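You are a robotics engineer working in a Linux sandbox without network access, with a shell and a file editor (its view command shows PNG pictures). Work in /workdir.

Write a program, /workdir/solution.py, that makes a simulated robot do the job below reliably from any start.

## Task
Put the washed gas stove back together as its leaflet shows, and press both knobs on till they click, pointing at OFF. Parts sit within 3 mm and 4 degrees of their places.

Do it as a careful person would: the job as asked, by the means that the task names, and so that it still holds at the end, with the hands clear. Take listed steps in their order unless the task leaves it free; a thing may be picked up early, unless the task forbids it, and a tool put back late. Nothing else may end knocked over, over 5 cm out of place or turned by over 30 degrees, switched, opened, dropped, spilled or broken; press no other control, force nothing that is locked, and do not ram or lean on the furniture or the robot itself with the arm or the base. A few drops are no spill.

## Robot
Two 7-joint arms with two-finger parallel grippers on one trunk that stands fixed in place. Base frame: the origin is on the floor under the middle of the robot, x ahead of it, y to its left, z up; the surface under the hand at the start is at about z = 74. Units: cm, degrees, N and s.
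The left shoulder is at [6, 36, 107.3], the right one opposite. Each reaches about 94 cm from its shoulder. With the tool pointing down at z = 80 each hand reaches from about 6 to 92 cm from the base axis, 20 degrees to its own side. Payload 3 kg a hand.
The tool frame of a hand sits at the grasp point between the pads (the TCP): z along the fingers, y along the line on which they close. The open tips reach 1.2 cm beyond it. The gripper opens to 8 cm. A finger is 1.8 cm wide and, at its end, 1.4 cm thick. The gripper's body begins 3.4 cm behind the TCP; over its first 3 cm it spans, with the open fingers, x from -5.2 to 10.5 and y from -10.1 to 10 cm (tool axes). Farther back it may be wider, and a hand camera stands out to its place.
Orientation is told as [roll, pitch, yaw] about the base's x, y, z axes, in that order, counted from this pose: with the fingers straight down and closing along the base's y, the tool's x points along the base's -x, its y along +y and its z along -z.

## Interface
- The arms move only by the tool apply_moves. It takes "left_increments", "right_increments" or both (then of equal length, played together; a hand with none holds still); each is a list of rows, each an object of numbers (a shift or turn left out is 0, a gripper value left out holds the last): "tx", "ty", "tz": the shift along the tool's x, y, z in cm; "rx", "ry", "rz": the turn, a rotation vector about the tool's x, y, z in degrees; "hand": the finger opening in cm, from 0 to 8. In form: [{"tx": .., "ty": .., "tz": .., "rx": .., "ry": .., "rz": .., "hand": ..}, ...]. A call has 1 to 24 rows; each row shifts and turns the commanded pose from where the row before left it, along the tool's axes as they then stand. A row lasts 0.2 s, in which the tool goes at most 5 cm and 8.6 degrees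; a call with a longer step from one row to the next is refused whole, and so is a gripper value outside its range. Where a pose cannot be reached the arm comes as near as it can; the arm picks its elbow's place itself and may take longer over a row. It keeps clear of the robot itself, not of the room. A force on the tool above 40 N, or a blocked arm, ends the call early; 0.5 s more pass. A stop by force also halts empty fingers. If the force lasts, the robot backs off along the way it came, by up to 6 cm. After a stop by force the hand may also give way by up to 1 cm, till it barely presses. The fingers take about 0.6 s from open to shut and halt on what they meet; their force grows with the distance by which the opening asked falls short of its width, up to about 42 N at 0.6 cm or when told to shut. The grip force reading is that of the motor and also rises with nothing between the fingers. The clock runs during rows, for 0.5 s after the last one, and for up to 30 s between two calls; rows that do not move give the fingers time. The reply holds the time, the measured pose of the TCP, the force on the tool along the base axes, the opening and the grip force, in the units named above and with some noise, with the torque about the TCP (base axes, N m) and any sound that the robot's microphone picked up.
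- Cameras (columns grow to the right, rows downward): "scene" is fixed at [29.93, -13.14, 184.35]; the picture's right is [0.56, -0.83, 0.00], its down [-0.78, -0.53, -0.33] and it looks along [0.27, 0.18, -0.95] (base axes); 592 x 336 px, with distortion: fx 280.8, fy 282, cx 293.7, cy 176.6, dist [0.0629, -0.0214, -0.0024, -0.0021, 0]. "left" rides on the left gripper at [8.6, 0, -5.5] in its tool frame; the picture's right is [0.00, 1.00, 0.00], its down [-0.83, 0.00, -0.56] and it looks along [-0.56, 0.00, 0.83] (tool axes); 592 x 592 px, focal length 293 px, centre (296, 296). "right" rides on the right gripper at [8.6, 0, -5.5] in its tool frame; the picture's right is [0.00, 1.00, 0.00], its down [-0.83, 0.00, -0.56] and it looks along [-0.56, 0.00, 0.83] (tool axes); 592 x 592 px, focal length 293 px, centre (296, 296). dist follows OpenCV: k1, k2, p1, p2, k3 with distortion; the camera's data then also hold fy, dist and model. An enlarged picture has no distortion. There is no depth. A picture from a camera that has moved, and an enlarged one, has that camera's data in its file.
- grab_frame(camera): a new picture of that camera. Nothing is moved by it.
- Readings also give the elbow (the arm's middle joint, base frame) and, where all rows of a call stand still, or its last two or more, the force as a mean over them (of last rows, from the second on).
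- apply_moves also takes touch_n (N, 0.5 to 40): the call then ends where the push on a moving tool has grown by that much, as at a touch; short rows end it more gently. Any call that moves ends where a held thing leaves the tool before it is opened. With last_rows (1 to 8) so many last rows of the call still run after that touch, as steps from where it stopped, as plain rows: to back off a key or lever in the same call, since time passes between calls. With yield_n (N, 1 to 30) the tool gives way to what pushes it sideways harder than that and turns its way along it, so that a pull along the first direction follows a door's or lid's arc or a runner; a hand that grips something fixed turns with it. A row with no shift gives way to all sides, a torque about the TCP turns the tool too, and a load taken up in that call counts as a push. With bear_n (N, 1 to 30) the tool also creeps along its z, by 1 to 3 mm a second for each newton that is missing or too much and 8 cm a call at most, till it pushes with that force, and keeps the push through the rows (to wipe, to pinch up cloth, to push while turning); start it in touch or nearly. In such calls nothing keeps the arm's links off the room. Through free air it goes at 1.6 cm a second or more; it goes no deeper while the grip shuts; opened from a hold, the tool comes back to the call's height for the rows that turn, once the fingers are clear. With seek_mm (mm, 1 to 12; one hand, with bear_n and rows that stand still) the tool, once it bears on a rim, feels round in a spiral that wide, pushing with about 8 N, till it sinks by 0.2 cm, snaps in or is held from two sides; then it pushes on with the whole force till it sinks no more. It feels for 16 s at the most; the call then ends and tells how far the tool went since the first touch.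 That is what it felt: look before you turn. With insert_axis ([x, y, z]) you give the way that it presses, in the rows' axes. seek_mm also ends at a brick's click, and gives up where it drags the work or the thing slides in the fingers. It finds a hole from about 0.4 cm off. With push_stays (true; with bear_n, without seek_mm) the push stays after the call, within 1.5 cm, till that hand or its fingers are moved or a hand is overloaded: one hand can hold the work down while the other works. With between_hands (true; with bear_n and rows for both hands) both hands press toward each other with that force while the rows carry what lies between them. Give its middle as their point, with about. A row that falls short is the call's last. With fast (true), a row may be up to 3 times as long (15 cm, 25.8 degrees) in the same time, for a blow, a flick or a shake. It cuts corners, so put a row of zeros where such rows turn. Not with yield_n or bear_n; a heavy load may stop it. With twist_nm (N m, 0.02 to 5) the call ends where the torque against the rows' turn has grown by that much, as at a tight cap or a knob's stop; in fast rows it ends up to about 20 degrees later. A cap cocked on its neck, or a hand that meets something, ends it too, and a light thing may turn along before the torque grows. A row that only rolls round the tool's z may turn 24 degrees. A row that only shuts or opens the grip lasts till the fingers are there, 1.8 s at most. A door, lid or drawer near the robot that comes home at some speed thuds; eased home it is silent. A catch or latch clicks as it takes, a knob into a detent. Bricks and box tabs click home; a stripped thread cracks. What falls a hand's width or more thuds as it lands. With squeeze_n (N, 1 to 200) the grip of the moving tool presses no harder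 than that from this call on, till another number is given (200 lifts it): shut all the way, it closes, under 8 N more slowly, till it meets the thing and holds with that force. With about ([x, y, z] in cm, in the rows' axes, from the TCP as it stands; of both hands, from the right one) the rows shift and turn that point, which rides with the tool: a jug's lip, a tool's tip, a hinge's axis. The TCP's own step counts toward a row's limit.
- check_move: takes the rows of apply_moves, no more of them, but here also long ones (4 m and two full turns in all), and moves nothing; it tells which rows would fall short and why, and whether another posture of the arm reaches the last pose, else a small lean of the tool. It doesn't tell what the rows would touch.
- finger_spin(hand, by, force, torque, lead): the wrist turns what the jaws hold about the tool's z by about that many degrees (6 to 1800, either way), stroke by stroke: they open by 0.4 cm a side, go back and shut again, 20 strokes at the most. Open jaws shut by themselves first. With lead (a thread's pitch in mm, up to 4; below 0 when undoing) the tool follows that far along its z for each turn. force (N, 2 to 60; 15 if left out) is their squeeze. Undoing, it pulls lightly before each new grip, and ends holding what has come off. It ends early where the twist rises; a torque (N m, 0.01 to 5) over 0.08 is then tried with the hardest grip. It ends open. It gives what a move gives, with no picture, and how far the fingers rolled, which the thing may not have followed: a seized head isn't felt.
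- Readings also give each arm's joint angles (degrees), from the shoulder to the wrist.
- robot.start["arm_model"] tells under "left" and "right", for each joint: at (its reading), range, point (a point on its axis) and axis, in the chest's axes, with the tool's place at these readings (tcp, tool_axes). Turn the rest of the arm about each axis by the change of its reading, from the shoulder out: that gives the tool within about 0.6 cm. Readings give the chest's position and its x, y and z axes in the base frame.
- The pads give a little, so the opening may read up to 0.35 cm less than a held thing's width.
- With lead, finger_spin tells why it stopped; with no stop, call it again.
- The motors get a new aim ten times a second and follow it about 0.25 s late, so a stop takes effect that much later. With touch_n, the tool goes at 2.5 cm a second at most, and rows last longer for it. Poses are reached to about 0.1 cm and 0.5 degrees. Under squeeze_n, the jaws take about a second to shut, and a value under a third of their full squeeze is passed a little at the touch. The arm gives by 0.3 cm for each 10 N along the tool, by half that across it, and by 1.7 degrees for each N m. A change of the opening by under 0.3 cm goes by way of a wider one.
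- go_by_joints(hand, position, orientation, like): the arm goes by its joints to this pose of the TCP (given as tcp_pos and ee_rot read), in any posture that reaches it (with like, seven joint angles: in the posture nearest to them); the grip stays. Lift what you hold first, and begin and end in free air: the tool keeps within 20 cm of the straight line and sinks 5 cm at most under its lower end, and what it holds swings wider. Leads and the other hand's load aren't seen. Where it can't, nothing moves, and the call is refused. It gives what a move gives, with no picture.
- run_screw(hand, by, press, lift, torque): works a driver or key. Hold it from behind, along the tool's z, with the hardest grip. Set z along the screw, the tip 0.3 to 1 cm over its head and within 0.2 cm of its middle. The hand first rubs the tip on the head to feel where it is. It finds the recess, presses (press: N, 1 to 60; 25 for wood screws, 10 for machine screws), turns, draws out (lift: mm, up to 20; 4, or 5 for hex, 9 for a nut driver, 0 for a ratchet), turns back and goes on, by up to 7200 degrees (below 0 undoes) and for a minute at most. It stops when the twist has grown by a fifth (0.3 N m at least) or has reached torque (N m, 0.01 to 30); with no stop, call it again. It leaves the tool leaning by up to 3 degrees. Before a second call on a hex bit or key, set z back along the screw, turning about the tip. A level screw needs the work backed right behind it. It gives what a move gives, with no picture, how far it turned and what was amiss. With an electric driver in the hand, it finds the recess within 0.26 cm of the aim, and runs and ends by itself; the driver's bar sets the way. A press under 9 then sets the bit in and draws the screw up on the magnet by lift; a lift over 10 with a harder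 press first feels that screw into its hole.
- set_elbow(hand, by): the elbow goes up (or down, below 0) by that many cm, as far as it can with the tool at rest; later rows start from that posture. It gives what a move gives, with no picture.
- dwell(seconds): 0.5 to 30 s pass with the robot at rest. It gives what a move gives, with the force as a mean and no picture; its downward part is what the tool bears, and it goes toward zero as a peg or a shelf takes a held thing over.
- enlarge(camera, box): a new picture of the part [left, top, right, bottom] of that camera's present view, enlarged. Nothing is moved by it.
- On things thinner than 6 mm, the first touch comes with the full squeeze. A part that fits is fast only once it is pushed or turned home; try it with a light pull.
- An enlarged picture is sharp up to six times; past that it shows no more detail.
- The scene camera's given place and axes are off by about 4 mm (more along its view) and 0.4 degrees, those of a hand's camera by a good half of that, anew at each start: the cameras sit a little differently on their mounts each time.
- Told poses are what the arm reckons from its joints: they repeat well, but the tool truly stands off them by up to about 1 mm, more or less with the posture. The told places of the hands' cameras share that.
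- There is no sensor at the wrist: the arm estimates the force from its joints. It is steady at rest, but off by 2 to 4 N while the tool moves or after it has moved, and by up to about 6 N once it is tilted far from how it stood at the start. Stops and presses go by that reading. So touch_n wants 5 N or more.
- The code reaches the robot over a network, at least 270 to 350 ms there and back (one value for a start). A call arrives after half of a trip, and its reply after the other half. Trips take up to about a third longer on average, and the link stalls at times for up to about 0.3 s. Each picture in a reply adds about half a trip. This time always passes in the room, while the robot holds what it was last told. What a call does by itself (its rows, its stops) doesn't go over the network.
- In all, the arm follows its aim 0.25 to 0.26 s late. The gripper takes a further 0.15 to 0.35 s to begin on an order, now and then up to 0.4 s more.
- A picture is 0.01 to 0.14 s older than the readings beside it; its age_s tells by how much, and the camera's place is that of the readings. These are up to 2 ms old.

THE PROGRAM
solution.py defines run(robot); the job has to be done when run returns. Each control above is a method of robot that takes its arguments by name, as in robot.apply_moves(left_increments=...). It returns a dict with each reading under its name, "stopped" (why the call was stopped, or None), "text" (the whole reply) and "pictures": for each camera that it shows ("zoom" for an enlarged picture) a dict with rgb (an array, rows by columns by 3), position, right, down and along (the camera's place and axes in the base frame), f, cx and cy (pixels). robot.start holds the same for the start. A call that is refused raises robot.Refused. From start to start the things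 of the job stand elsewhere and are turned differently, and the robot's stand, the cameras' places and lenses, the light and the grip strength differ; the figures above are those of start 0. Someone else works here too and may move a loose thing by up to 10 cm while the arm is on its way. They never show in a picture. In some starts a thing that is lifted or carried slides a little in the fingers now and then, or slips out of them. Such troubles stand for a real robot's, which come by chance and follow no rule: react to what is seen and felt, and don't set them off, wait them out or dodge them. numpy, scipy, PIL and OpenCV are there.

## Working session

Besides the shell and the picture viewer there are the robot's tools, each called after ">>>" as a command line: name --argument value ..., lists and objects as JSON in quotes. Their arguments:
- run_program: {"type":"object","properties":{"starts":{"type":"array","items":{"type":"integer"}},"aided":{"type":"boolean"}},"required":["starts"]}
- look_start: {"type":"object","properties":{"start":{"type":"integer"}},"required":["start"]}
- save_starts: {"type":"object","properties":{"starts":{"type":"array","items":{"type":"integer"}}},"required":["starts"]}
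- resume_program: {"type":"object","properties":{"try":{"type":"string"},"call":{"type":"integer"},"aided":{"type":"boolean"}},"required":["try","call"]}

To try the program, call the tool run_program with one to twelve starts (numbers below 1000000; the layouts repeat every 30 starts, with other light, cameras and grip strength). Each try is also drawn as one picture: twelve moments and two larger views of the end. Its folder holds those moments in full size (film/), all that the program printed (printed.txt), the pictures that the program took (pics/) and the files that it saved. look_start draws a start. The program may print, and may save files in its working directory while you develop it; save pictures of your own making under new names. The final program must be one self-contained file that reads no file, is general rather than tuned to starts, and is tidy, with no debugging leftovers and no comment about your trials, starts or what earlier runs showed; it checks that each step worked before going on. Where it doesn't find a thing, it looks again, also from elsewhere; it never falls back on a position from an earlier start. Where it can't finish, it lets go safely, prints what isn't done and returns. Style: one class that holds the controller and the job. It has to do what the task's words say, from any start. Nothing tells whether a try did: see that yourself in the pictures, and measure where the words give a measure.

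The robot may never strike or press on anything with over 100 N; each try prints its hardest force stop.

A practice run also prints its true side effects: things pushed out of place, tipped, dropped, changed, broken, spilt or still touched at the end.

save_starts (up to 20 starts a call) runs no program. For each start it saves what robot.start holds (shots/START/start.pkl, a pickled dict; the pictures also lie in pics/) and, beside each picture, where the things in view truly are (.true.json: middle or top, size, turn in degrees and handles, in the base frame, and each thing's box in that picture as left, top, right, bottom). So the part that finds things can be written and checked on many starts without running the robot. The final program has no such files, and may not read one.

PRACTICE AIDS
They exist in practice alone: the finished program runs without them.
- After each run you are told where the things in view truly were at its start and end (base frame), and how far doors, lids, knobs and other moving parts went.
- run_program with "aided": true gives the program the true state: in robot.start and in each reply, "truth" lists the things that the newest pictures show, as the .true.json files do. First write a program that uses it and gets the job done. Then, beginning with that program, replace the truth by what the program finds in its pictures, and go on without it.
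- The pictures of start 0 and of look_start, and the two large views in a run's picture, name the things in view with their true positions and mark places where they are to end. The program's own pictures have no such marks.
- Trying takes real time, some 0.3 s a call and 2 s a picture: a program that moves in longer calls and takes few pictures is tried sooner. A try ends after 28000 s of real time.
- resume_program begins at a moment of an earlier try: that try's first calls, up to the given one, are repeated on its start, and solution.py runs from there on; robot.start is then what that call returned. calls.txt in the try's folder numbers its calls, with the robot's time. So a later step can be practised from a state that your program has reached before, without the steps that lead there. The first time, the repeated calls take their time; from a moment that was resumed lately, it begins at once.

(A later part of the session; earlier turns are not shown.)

View /workdir/pics/scenes0.png

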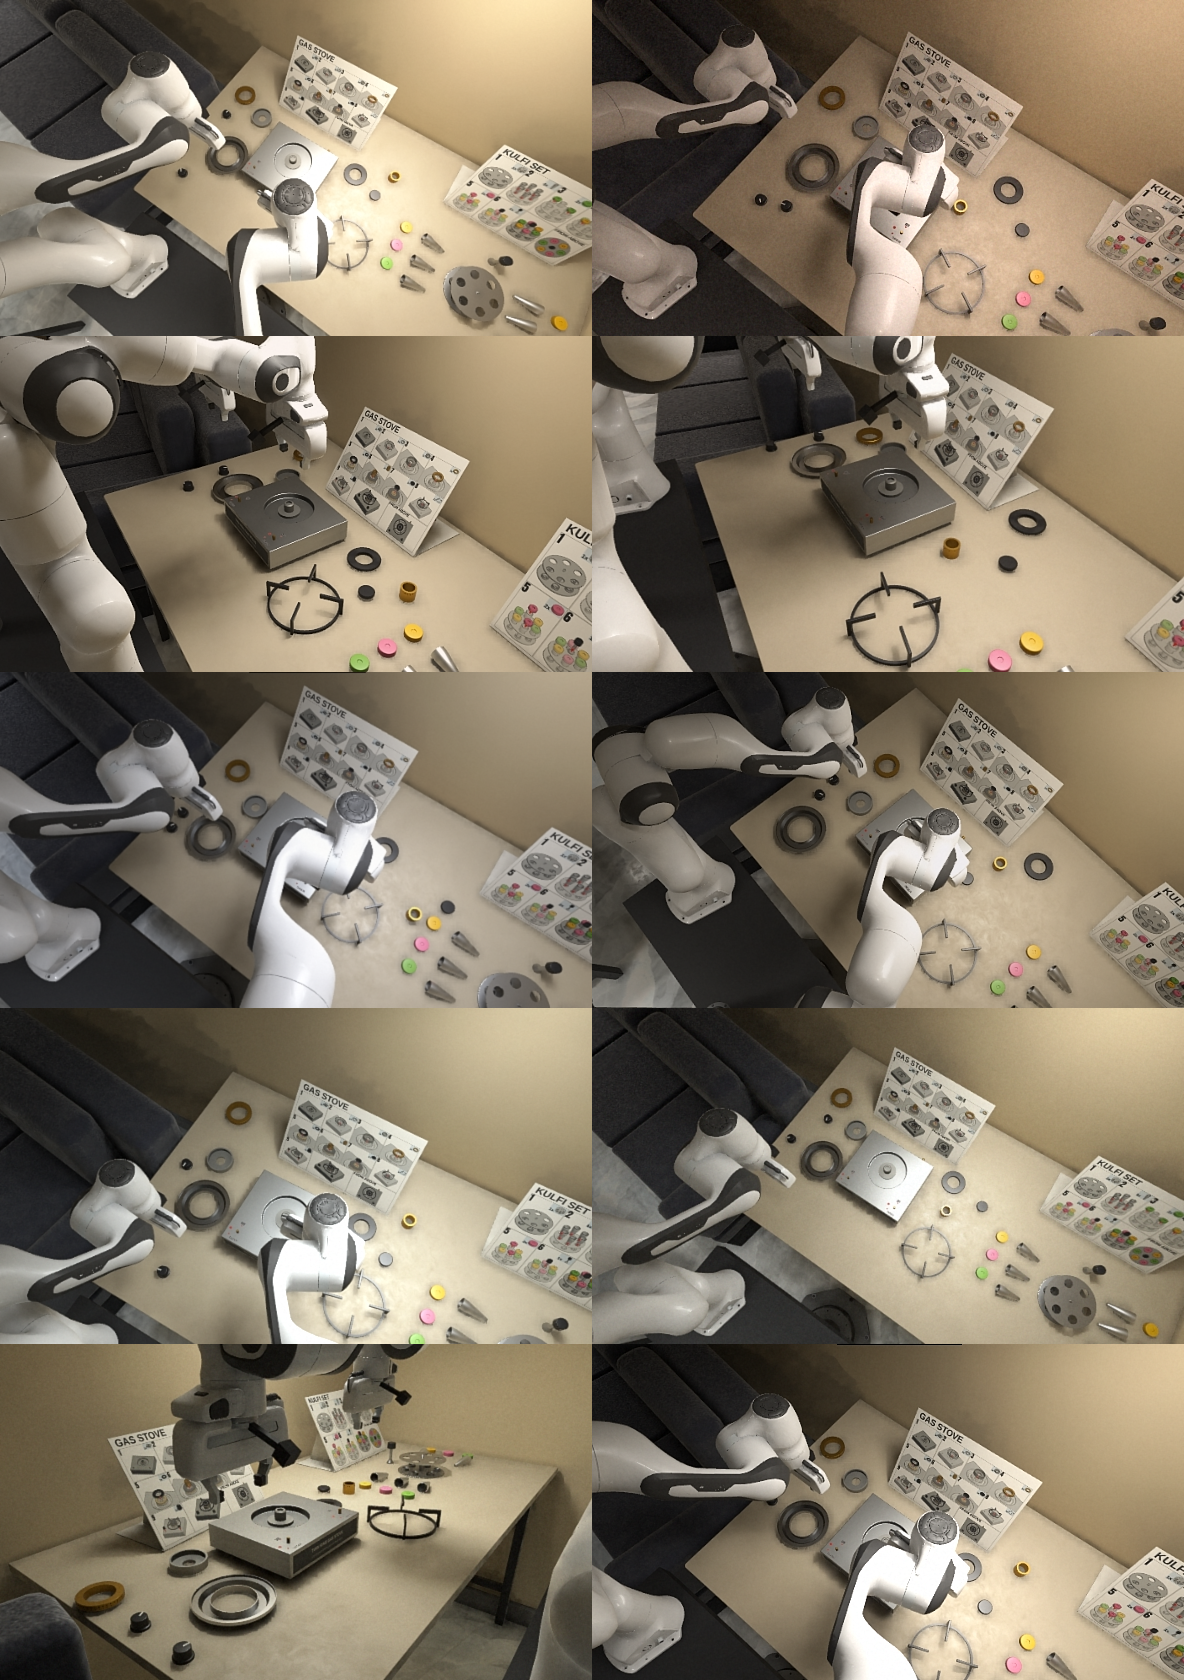

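View /workdir/pics/scenes1.png

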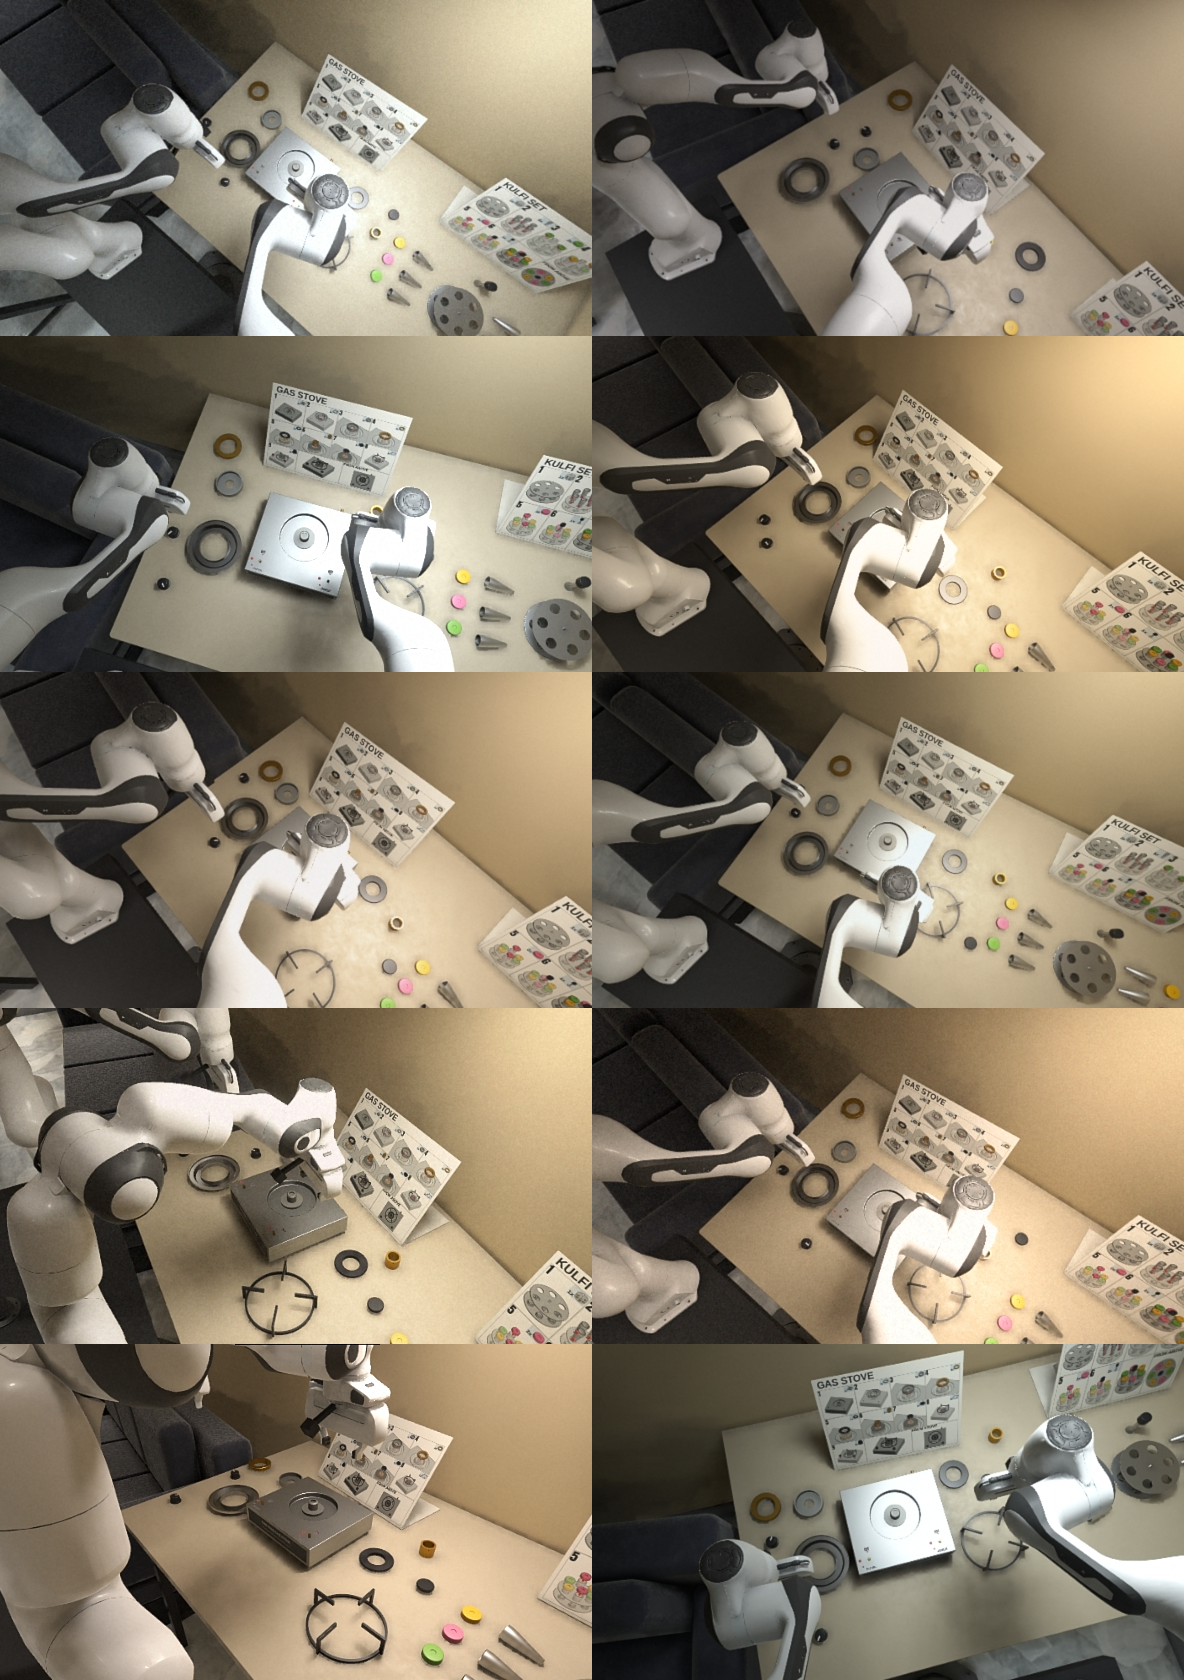

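```bash
mkdir -p /workdir/dev && cd /workdir && cat > dev/base.py <<'EOF'
import numpy as np, cv2, pickle
from scipy.spatial.transform import Rotation as Rot
DOWN = np.diag([-1.0, 1.0, -1.0])
def ori(roll=0, pitch=0, yaw=0):
    return Rot.from_euler('xyz', [roll, pitch, yaw], degrees=True).as_matrix() @ DOWN
CAM_AT = np.array([8.6, 0, -5.5]); CAM_ALONG = np.array([-0.561, 0, 0.828])
class Base:
    def __init__(s, robot):
        s.robot = robot; s.last = robot.start; s.n = 0; s.truth = {}
    def pose(s, h):
        return np.array(s.last[h+'_tcp_pos'], float), ori(*s.last[h+'_ee_rot'])
    def call(s, name, **k):
        s.last = getattr(s.robot, name)(**k)
        if s.last.get('stopped'): print('STOP', name, s.last['stopped'])
        return s.last
    def rows(s, p0, R0, p1, R1, step=4.5, turn=8.0):
        rv = Rot.from_matrix(R0.T @ R1).as_rotvec(degrees=True)
        n = int(max(1, np.ceil(np.linalg.norm(p1-p0)/step), np.ceil(np.linalg.norm(rv)/turn)))
        out = []; R = R0
        for i in range(n):
            t = R.T @ (p1-p0)/n
            out.append(dict(zip(('tx','ty','tz','rx','ry','rz'), map(float, (*t, *(rv/n))))))
            R = R @ Rot.from_rotvec(rv/n, degrees=True).as_matrix()
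        return out
    def move(s, h, p, R=None, hand=None, step=4.5, **k):
        p0, R0 = s.pose(h)
        rows = s.rows(p0, R0, np.array(p, float), R0 if R is None else R, step)
        if hand is not None: rows[0]['hand'] = hand
        for i in range(0, len(rows), 24):
            r = s.call('apply_moves', **{h+'_increments': rows[i:i+24]}, **k)
            if r['stopped']: break
        return r
    def view(s, h, target, dist, R):
        cam = np.array(target, float) - R @ CAM_ALONG * dist
        return s.move(h, cam - R @ CAM_AT, R)
    def save(s, name, pic):
        cv2.imwrite(name+'.png', pic['rgb'][..., ::-1])
        pickle.dump({k: v for k, v in pic.items() if k != 'rgb'}, open(name+'.pkl', 'wb'))
    def grab(s, h, name=None):
        p = s.call('grab_frame', camera=h)['pictures'][h]
        if name: s.save(name, p)
        return p
    def zoom(s, h, box, name=None):
        p = s.call('enlarge', camera=h, box=[int(b) for b in box])['pictures']['zoom']
        if name: s.save(name, p)
        return p
EOF
cat > dev/e1.py <<'EOF'
def run(robot):
    b = Base(robot)
    print(robot.start.get('truth'))
    r = b.view('right', (93, 11, 88), 30, ori(0, -30, 0))
    print(r['text'], list(r.keys()), list(r['pictures']))
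    b.grab('right', 'leaf')
    for i, x in enumerate((40, 200, 360)):
        for j, y in enumerate((140, 290)):
            b.zoom('right', (x, y, x+192, y+192), f'leaf_{i}{j}')
    print(b.last['text'])
    b.view('right', (64.6, 11, 81), 28, ori(0, 34, 0))
    b.grab('right', 'stove_top')
    b.zoom('right', (200,220,400,420), 'stove_top_z')
    b.view('right', (66, 11, 81), 22, ori(0, 0, 0))
    b.grab('right', 'stove_obl')
    b.zoom('right', (200,200,400,400), 'stove_obl_z')
    print(b.last['text'])
EOF
cat dev/base.py dev/e1.py > solution.py
```

```text
(no output)
```

>>> run_program --starts '[0]' --aided true

```text
start 0: the program crashed; ended at 7 s after 8 calls; force stops 0; side effects: none; picture: runs/002_start0/film.png
truly, at the start (base frame, cm): drip ring middle [53.7, 36.3, 75.0], turned -89.0 degrees; burner base middle [76.2, 35.0, 75.1], turned 101.0 degrees; brass flame ring middle [81.3, 48.1, 74.9], turned 97.0 degrees; burner ring cover middle [76.9, -12.5, 74.5], turned 112.0 degrees; brass crown middle [84.2, -26.1, 75.7], turned 73.0 degrees; crown cover middle [73.4, -23.4, 74.7], turned 47.0 degrees; pan support middle [50.3, -22.9, 76.6], turned 84.0 degrees; stove knob middle [37.2, 46.8, 75.1], turned -45.0 degrees; stove knob middle [68.9, 49.1, 75.1], turned -99.0 degrees; gas stove middle [64.6, 11.0, 78.6], turned -90.0 degrees
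truly, at the end (base frame, cm): drip ring middle [53.7, 36.3, 75.0], turned -89.0 degrees; burner base middle [76.2, 35.0, 75.1], turned 101.0 degrees; brass flame ring middle [81.3, 48.1, 74.9], turned 97.0 degrees; burner ring cover middle [76.9, -12.5, 74.5], turned 112.0 degrees; brass crown middle [84.2, -26.1, 75.7], turned 73.0 degrees; crown cover middle [73.4, -23.4, 74.7], turned 47.0 degrees; pan support middle [50.3, -22.9, 76.6], turned 84.0 degrees; stove knob middle [37.2, 46.8, 75.1], turned -45.0 degrees; stove knob middle [68.9, 49.1, 75.1], turned -99.0 degrees; gas stove middle [64.6, 11.0, 78.6], turned -90.0 degrees; stove leaflet middle [96.2, 12.3, 87.3], turned -89.0 degrees
me': 'pan support', 'centre': [50.3, -22.9, 76.6], 'size': [18.6, 18.6, 5.2], 'yaw': 84.0, 'tilt': 0, 'foot_top_z': [74.0, 79.2]}, {'name': 'stove knob', 'centre': [37.2, 46.8, 75.1], 'size': [3.8, 3.6, 2.3], 'yaw': -45.0, 'tilt': 0, 'foot_top_z': [74.0, 76.3]}, {'name': 'stove knob', 'centre': [68.9, 49.1, 75.1], 'size': [3.8, 3.6, 2.3], 'yaw': -99.0, 'tilt': 0, 'foot_top_z': [74.0, 76.3]}, {'name': 'gas stove', 'centre': [64.6, 11.0, 78.6], 'size': [29.0, 28.2, 9.2], 'yaw': -90.0, 'tilt': 0, 'foot_top_z': [74.0, 83.2]}]
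t: 3.5
left_tcp_pos: [46.31, 30.78, 111.71]
left_ee_rot: [0.0, 0.0, 0.0]
left_ft_force: [0.8, 0.0, -0.1]
left_ft_torque: [0.06, 0.04, -0.21]
left_width: 8.0
left_finger_force: 0.1
left_joint angles: [3.2, -26.7, 3.7, 138.8, 1.8, 67.9, 5.8]
left_elbow: [-0.89, 35.93, 139.18]
right_tcp_pos: [76.23, 10.98, 100.71]
right_ee_rot: [-0.1, -29.9, 0.1]
right_ft_force: [-1.7, 0.6, -0.1]
right_ft_torque: [-0.17, -0.01, -0.02]
right_width: 8.0
right_finger_force: 0.0
right_joint angles: [34.9, 49.3, 2.3, 61.4, -26.0, 47.4, 50.0]
right_elbow: [29.91, -18.9, 121.7]
right joints allow a turn about the tool's z of: [80.0, -270.0]
chest position: [-0.0, -0.01, 107.31]
chest axes: [[1.0, 0.0, 0.0], [0.0, 1.0, 0.0], [0.0, 0.0, 1.0]] ['stopped', 'text', 't', 'left_tcp_pos', 'left_ee_rot', 'left_ft_force', 'left_ft_torque', 'left_width', 'left_finger_force', 'left_joint angles', 'left_elbow', 'right_tcp_pos', 'right_ee_rot', 'right_ft_force', 'right_ft_torque', 'right_width', 'right_finger_force', 'right_joint angles', 'right_elbow', "right joints allow a turn about the tool's z of", 'chest position', 'chest axes', 'truth', 'pictures'] []
3.08 times; it has an f, cx and cy of its own
Traceback (most recent call last):
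  File "solution.py", line 57, in run
    b.view('right', (64.6, 11, 81), 28, ori(0, 34, 0))
    ~~~~~~^^^^^^^^^^^^^^^^^^^^^^^^^^^^^^^^^^^^^^^^^^^^
  File "solution.py", line 35, in view
    return s.move(h, cam - R @ CAM_AT, R)
           ~~~~~~^^^^^^^^^^^^^^^^^^^^^^^^
  File "solution.py", line 26, in move
    p0, R0 = s.pose(h)
             ~~~~~~^^^
  File "solution.py", line 11, in pose
    return np.array(s.last[h+'_tcp_pos'], float), ori(*s.last[h+'_ee_rot'])
                    ~~~~~~^^^^^^^^^^^^^^
KeyError: 'right_tcp_pos'
```

```bash
cd /workdir && ls runs/002_start0 runs/002_start0/pics; cat runs/002_start0/calls.txt
```

```text
runs/002_start0:
calls.txt
film
film.png
leaf.pkl
leaf.png
leaf_00.pkl
leaf_00.png
leaf_01.pkl
leaf_01.png
leaf_10.pkl
leaf_10.png
leaf_11.pkl
leaf_11.png
leaf_20.pkl
leaf_20.png
leaf_21.pkl
leaf_21.png
pics
printed.txt
solution.py

runs/002_start0/pics:
000_left.json
000_left.png
000_right.json
000_right.png
000_scene.json
000_scene.png
002_right.json
002_right.png
003_zoom.json
003_zoom.png
004_zoom.json
004_zoom.png
005_zoom.json
005_zoom.png
007_zoom.json
007_zoom.png
008_zoom.json
008_zoom.png
009_zoom.json
009_zoom.png
1 3.5 s apply_moves
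2 3.8 s grab_frame
3 4.3 s enlarge
4 4.9 s enlarge
5 5.5 s enlarge
6 6.0 s enlarge
7 6.5 s enlarge
8 7.1 s enlarge
```

```bash
cd /workdir && python3 -c "
import cv2
for n in ['leaf','leaf_00','leaf_11']:
    im=cv2.imread(f'runs/002_start0/{n}.png'); print(im.shape)
cv2.imwrite('pics/a.png',cv2.imread('runs/002_start0/leaf.png')[::-1,::-1])
import numpy as np
g=lambda i,j: cv2.imread(f'runs/002_start0/leaf_{i}{j}.png')[::-1,::-1]
cv2.imwrite('pics/b.png',np.vstack([np.hstack([g(i,j) for i in (2,1,0)]) for j in (1,0)]))
"
```

```text
(592, 592, 3)
(592, 592, 3)
(592, 592, 3)
```

View /workdir/pics/a.png

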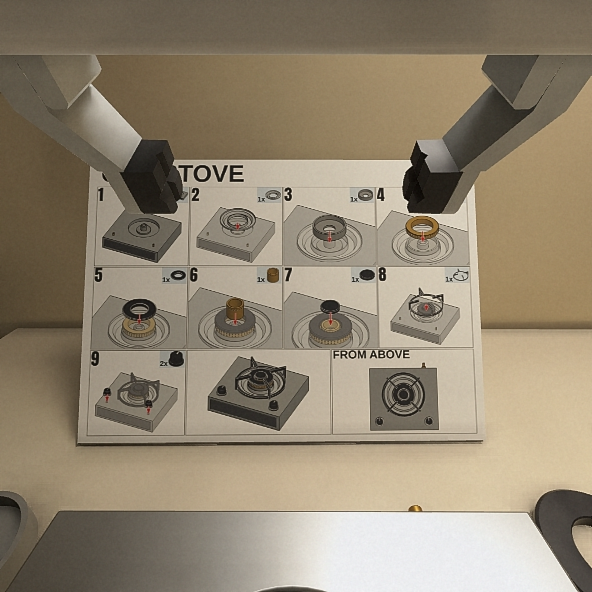

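View /workdir/pics/b.png

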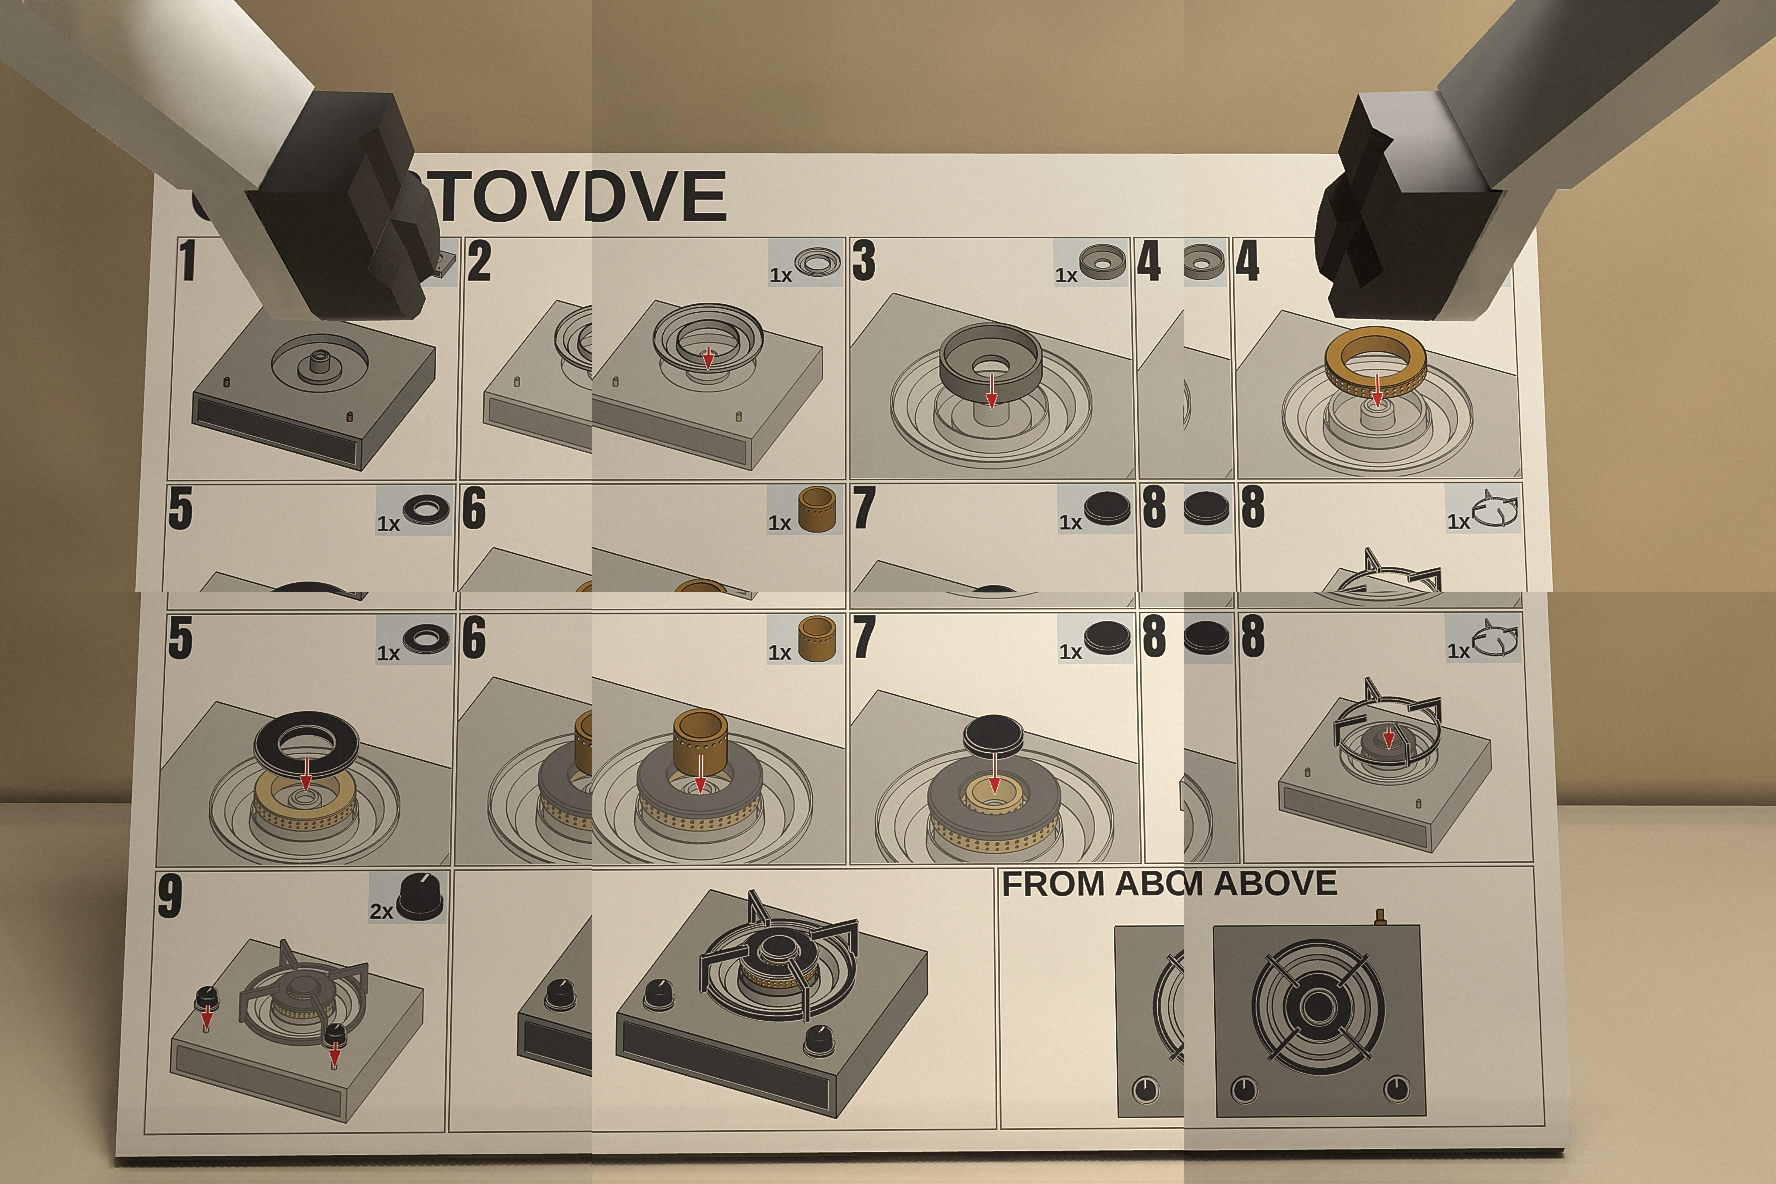

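```bash
cd /workdir && python3 - <<'EOF'
s=open('dev/base.py').read()
s=s.replace("""        s.last = getattr(s.robot, name)(**k)
        if s.last.get('stopped'): print('STOP', name, s.last['stopped'])
        return s.last""","""        r = getattr(s.robot, name)(**k)
        if 'left_tcp_pos' in r: s.last = r
        if r.get('stopped'): print('STOP', name, r['stopped'])
        return r""")
s+='''    def project(s, pic, P):
        d = np.array(P, float) - pic['position']
        z = d @ pic['along']
        return np.array([pic['cx'] + pic['f'] * (d @ pic['right']) / z, pic['cy'] + pic['f'] * (d @ pic['down']) / z]), z
    def shot(s, h, P, rad, name):
        p, R = s.pose(h)
        pic = dict(position=p + R @ CAM_AT, along=R @ CAM_ALONG, right=R @ [0, 1, 0], down=R @ [-0.828, 0, -0.561], f=293.1, cx=296, cy=296)
        c, z = s.project(pic, P)
        w = max(50, 293 * rad / z)
        c = np.clip(c, w, 592 - w)
        return s.zoom(h, (c[0]-w, c[1]-w, c[0]+w, c[1]+w), name)
'''
open('dev/base.py','w').write(s)
EOF
cat > dev/e2.py <<'EOF'
def run(robot):
    b = Base(robot)
    T = {}
    for t in robot.start['truth']: T.setdefault(t['name'], t)
    b.view('right', (64.6, 11, 81), 30, ori(0, 34, 0))
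    b.grab('right', 'stove_top')
    b.shot('right', (67, 11, 81), 9, 'stove_top_z')
    b.view('right', (55, 1, 81), 16, ori(0, 34, 0))
    b.shot('right', (55, 1, 81), 4, 'spindle_top')
    b.view('right', (55, 1, 81), 16, ori(0, -10, 0))
    b.shot('right', (55, 1, 81), 3, 'spindle_obl')
    b.view('right', (67, 11, 81), 22, ori(0, -10, 0))
    b.shot('right', (67, 11, 81), 9, 'stove_obl_z')
    for h, names in (('right', ['burner ring cover', 'brass crown', 'crown cover', 'pan support']), ('left', ['drip ring', 'burner base', 'brass flame ring', 'stove knob'])):
        for n in names:
            t = T[n]; c = t['centre']; r = t['size'][0] * 0.62
            nm = n.replace(' ', '_')
            if n == 'stove knob': c = [68.9, 49.1, 75.1]
            d = max(20, 2.6 * r)
            b.view(h, c, d, ori(0, 20 if c[0] > 70 else 34, 0))
            b.shot(h, c, r, nm + '_top')
            b.view(h, c, d + 2, ori(0, -20, 0))
            b.shot(h, c, r, nm + '_obl')
            p, R = b.pose(h)
            b.move(h, p + [0, 0, 10])
EOF
cat dev/base.py dev/e2.py > solution.py
```

```text
(no output)
```

>>> run_program --starts '[0]' --aided true

```text
start 0: the program ran to its end; ended at 74 s after 49 calls; force stops 0; side effects: none; picture: runs/003_start0/film.png
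truly, at the start (base frame, cm): drip ring middle [53.7, 36.3, 75.0], turned -89.0 degrees; burner base middle [76.2, 35.0, 75.1], turned 101.0 degrees; brass flame ring middle [81.3, 48.1, 74.9], turned 97.0 degrees; burner ring cover middle [76.9, -12.5, 74.5], turned 112.0 degrees; brass crown middle [84.2, -26.1, 75.7], turned 73.0 degrees; crown cover middle [73.4, -23.4, 74.7], turned 47.0 degrees; pan support middle [50.3, -22.9, 76.6], turned 84.0 degrees; stove knob middle [37.2, 46.8, 75.1], turned -45.0 degrees; stove knob middle [68.9, 49.1, 75.1], turned -99.0 degrees; gas stove middle [64.6, 11.0, 78.6], turned -90.0 degrees
truly, at the end (base frame, cm): drip ring middle [53.7, 36.3, 75.0], turned -89.0 degrees; burner base middle [76.2, 35.0, 75.1], turned 101.0 degrees; brass flame ring middle [81.3, 48.1, 74.9], turned 97.0 degrees; burner ring cover middle [76.9, -12.5, 74.5], turned 112.0 degrees; brass crown middle [84.2, -26.1, 75.7], turned 73.0 degrees; crown cover middle [73.4, -23.4, 74.7], turned 47.0 degrees; pan support middle [50.3, -22.9, 76.6], turned 84.0 degrees; stove knob middle [37.2, 46.8, 75.1], turned -45.0 degrees; stove knob middle [68.9, 49.1, 75.1], turned -99.0 degrees; green mould lid middle [53.0, -39.5, 74.7], turned -90.0 degrees; gas stove middle [64.6, 11.0, 78.6], turned -90.0 degrees; pink mould lid middle [61.0, -39.5, 74.7], turned -90.0 degrees; kulfi mould middle [51.9, -50.8, 75.2], turned 164.0 degrees; stove leaflet middle [96.2, 12.3, 87.3], turned -89.0 degrees
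```

```bash
cd /workdir && cat > dev/mont.py <<'EOF'
import sys, cv2, numpy as np
def mont(out, files, cols=3, size=None):
    ims=[cv2.imread(f) if isinstance(f,str) else f for f in files]
    if size is None: size=max(i.shape[1] for i in ims)
    ims=[cv2.resize(i,(size,int(round(i.shape[0]*size/i.shape[1]))),interpolation=cv2.INTER_AREA if i.shape[1]>size else cv2.INTER_CUBIC) for i in ims]
    h=max(i.shape[0] for i in ims)
    ims=[np.pad(i,((0,h-i.shape[0]),(0,0),(0,0))) for i in ims]
    while len(ims)%cols: ims.append(np.zeros_like(ims[0]))
    cv2.imwrite(out,np.vstack([np.hstack(ims[i:i+cols]) for i in range(0,len(ims),cols)]))
if __name__=='__main__':
    mont(sys.argv[1], sys.argv[4:], int(sys.argv[2]), int(sys.argv[3]))
EOF
R=runs/003_start0; python3 dev/mont.py pics/a.png 3 592 $R/{stove_top,stove_top_z,stove_obl_z,spindle_top,spindle_obl,stove_knob_obl}.png
python3 dev/mont.py pics/b.png 4 460 $R/{drip_ring,burner_base,brass_flame_ring,burner_ring_cover,brass_crown,crown_cover,pan_support}_{top,obl}.png $R/stove_knob_top.png
```

```text
(no output)
```

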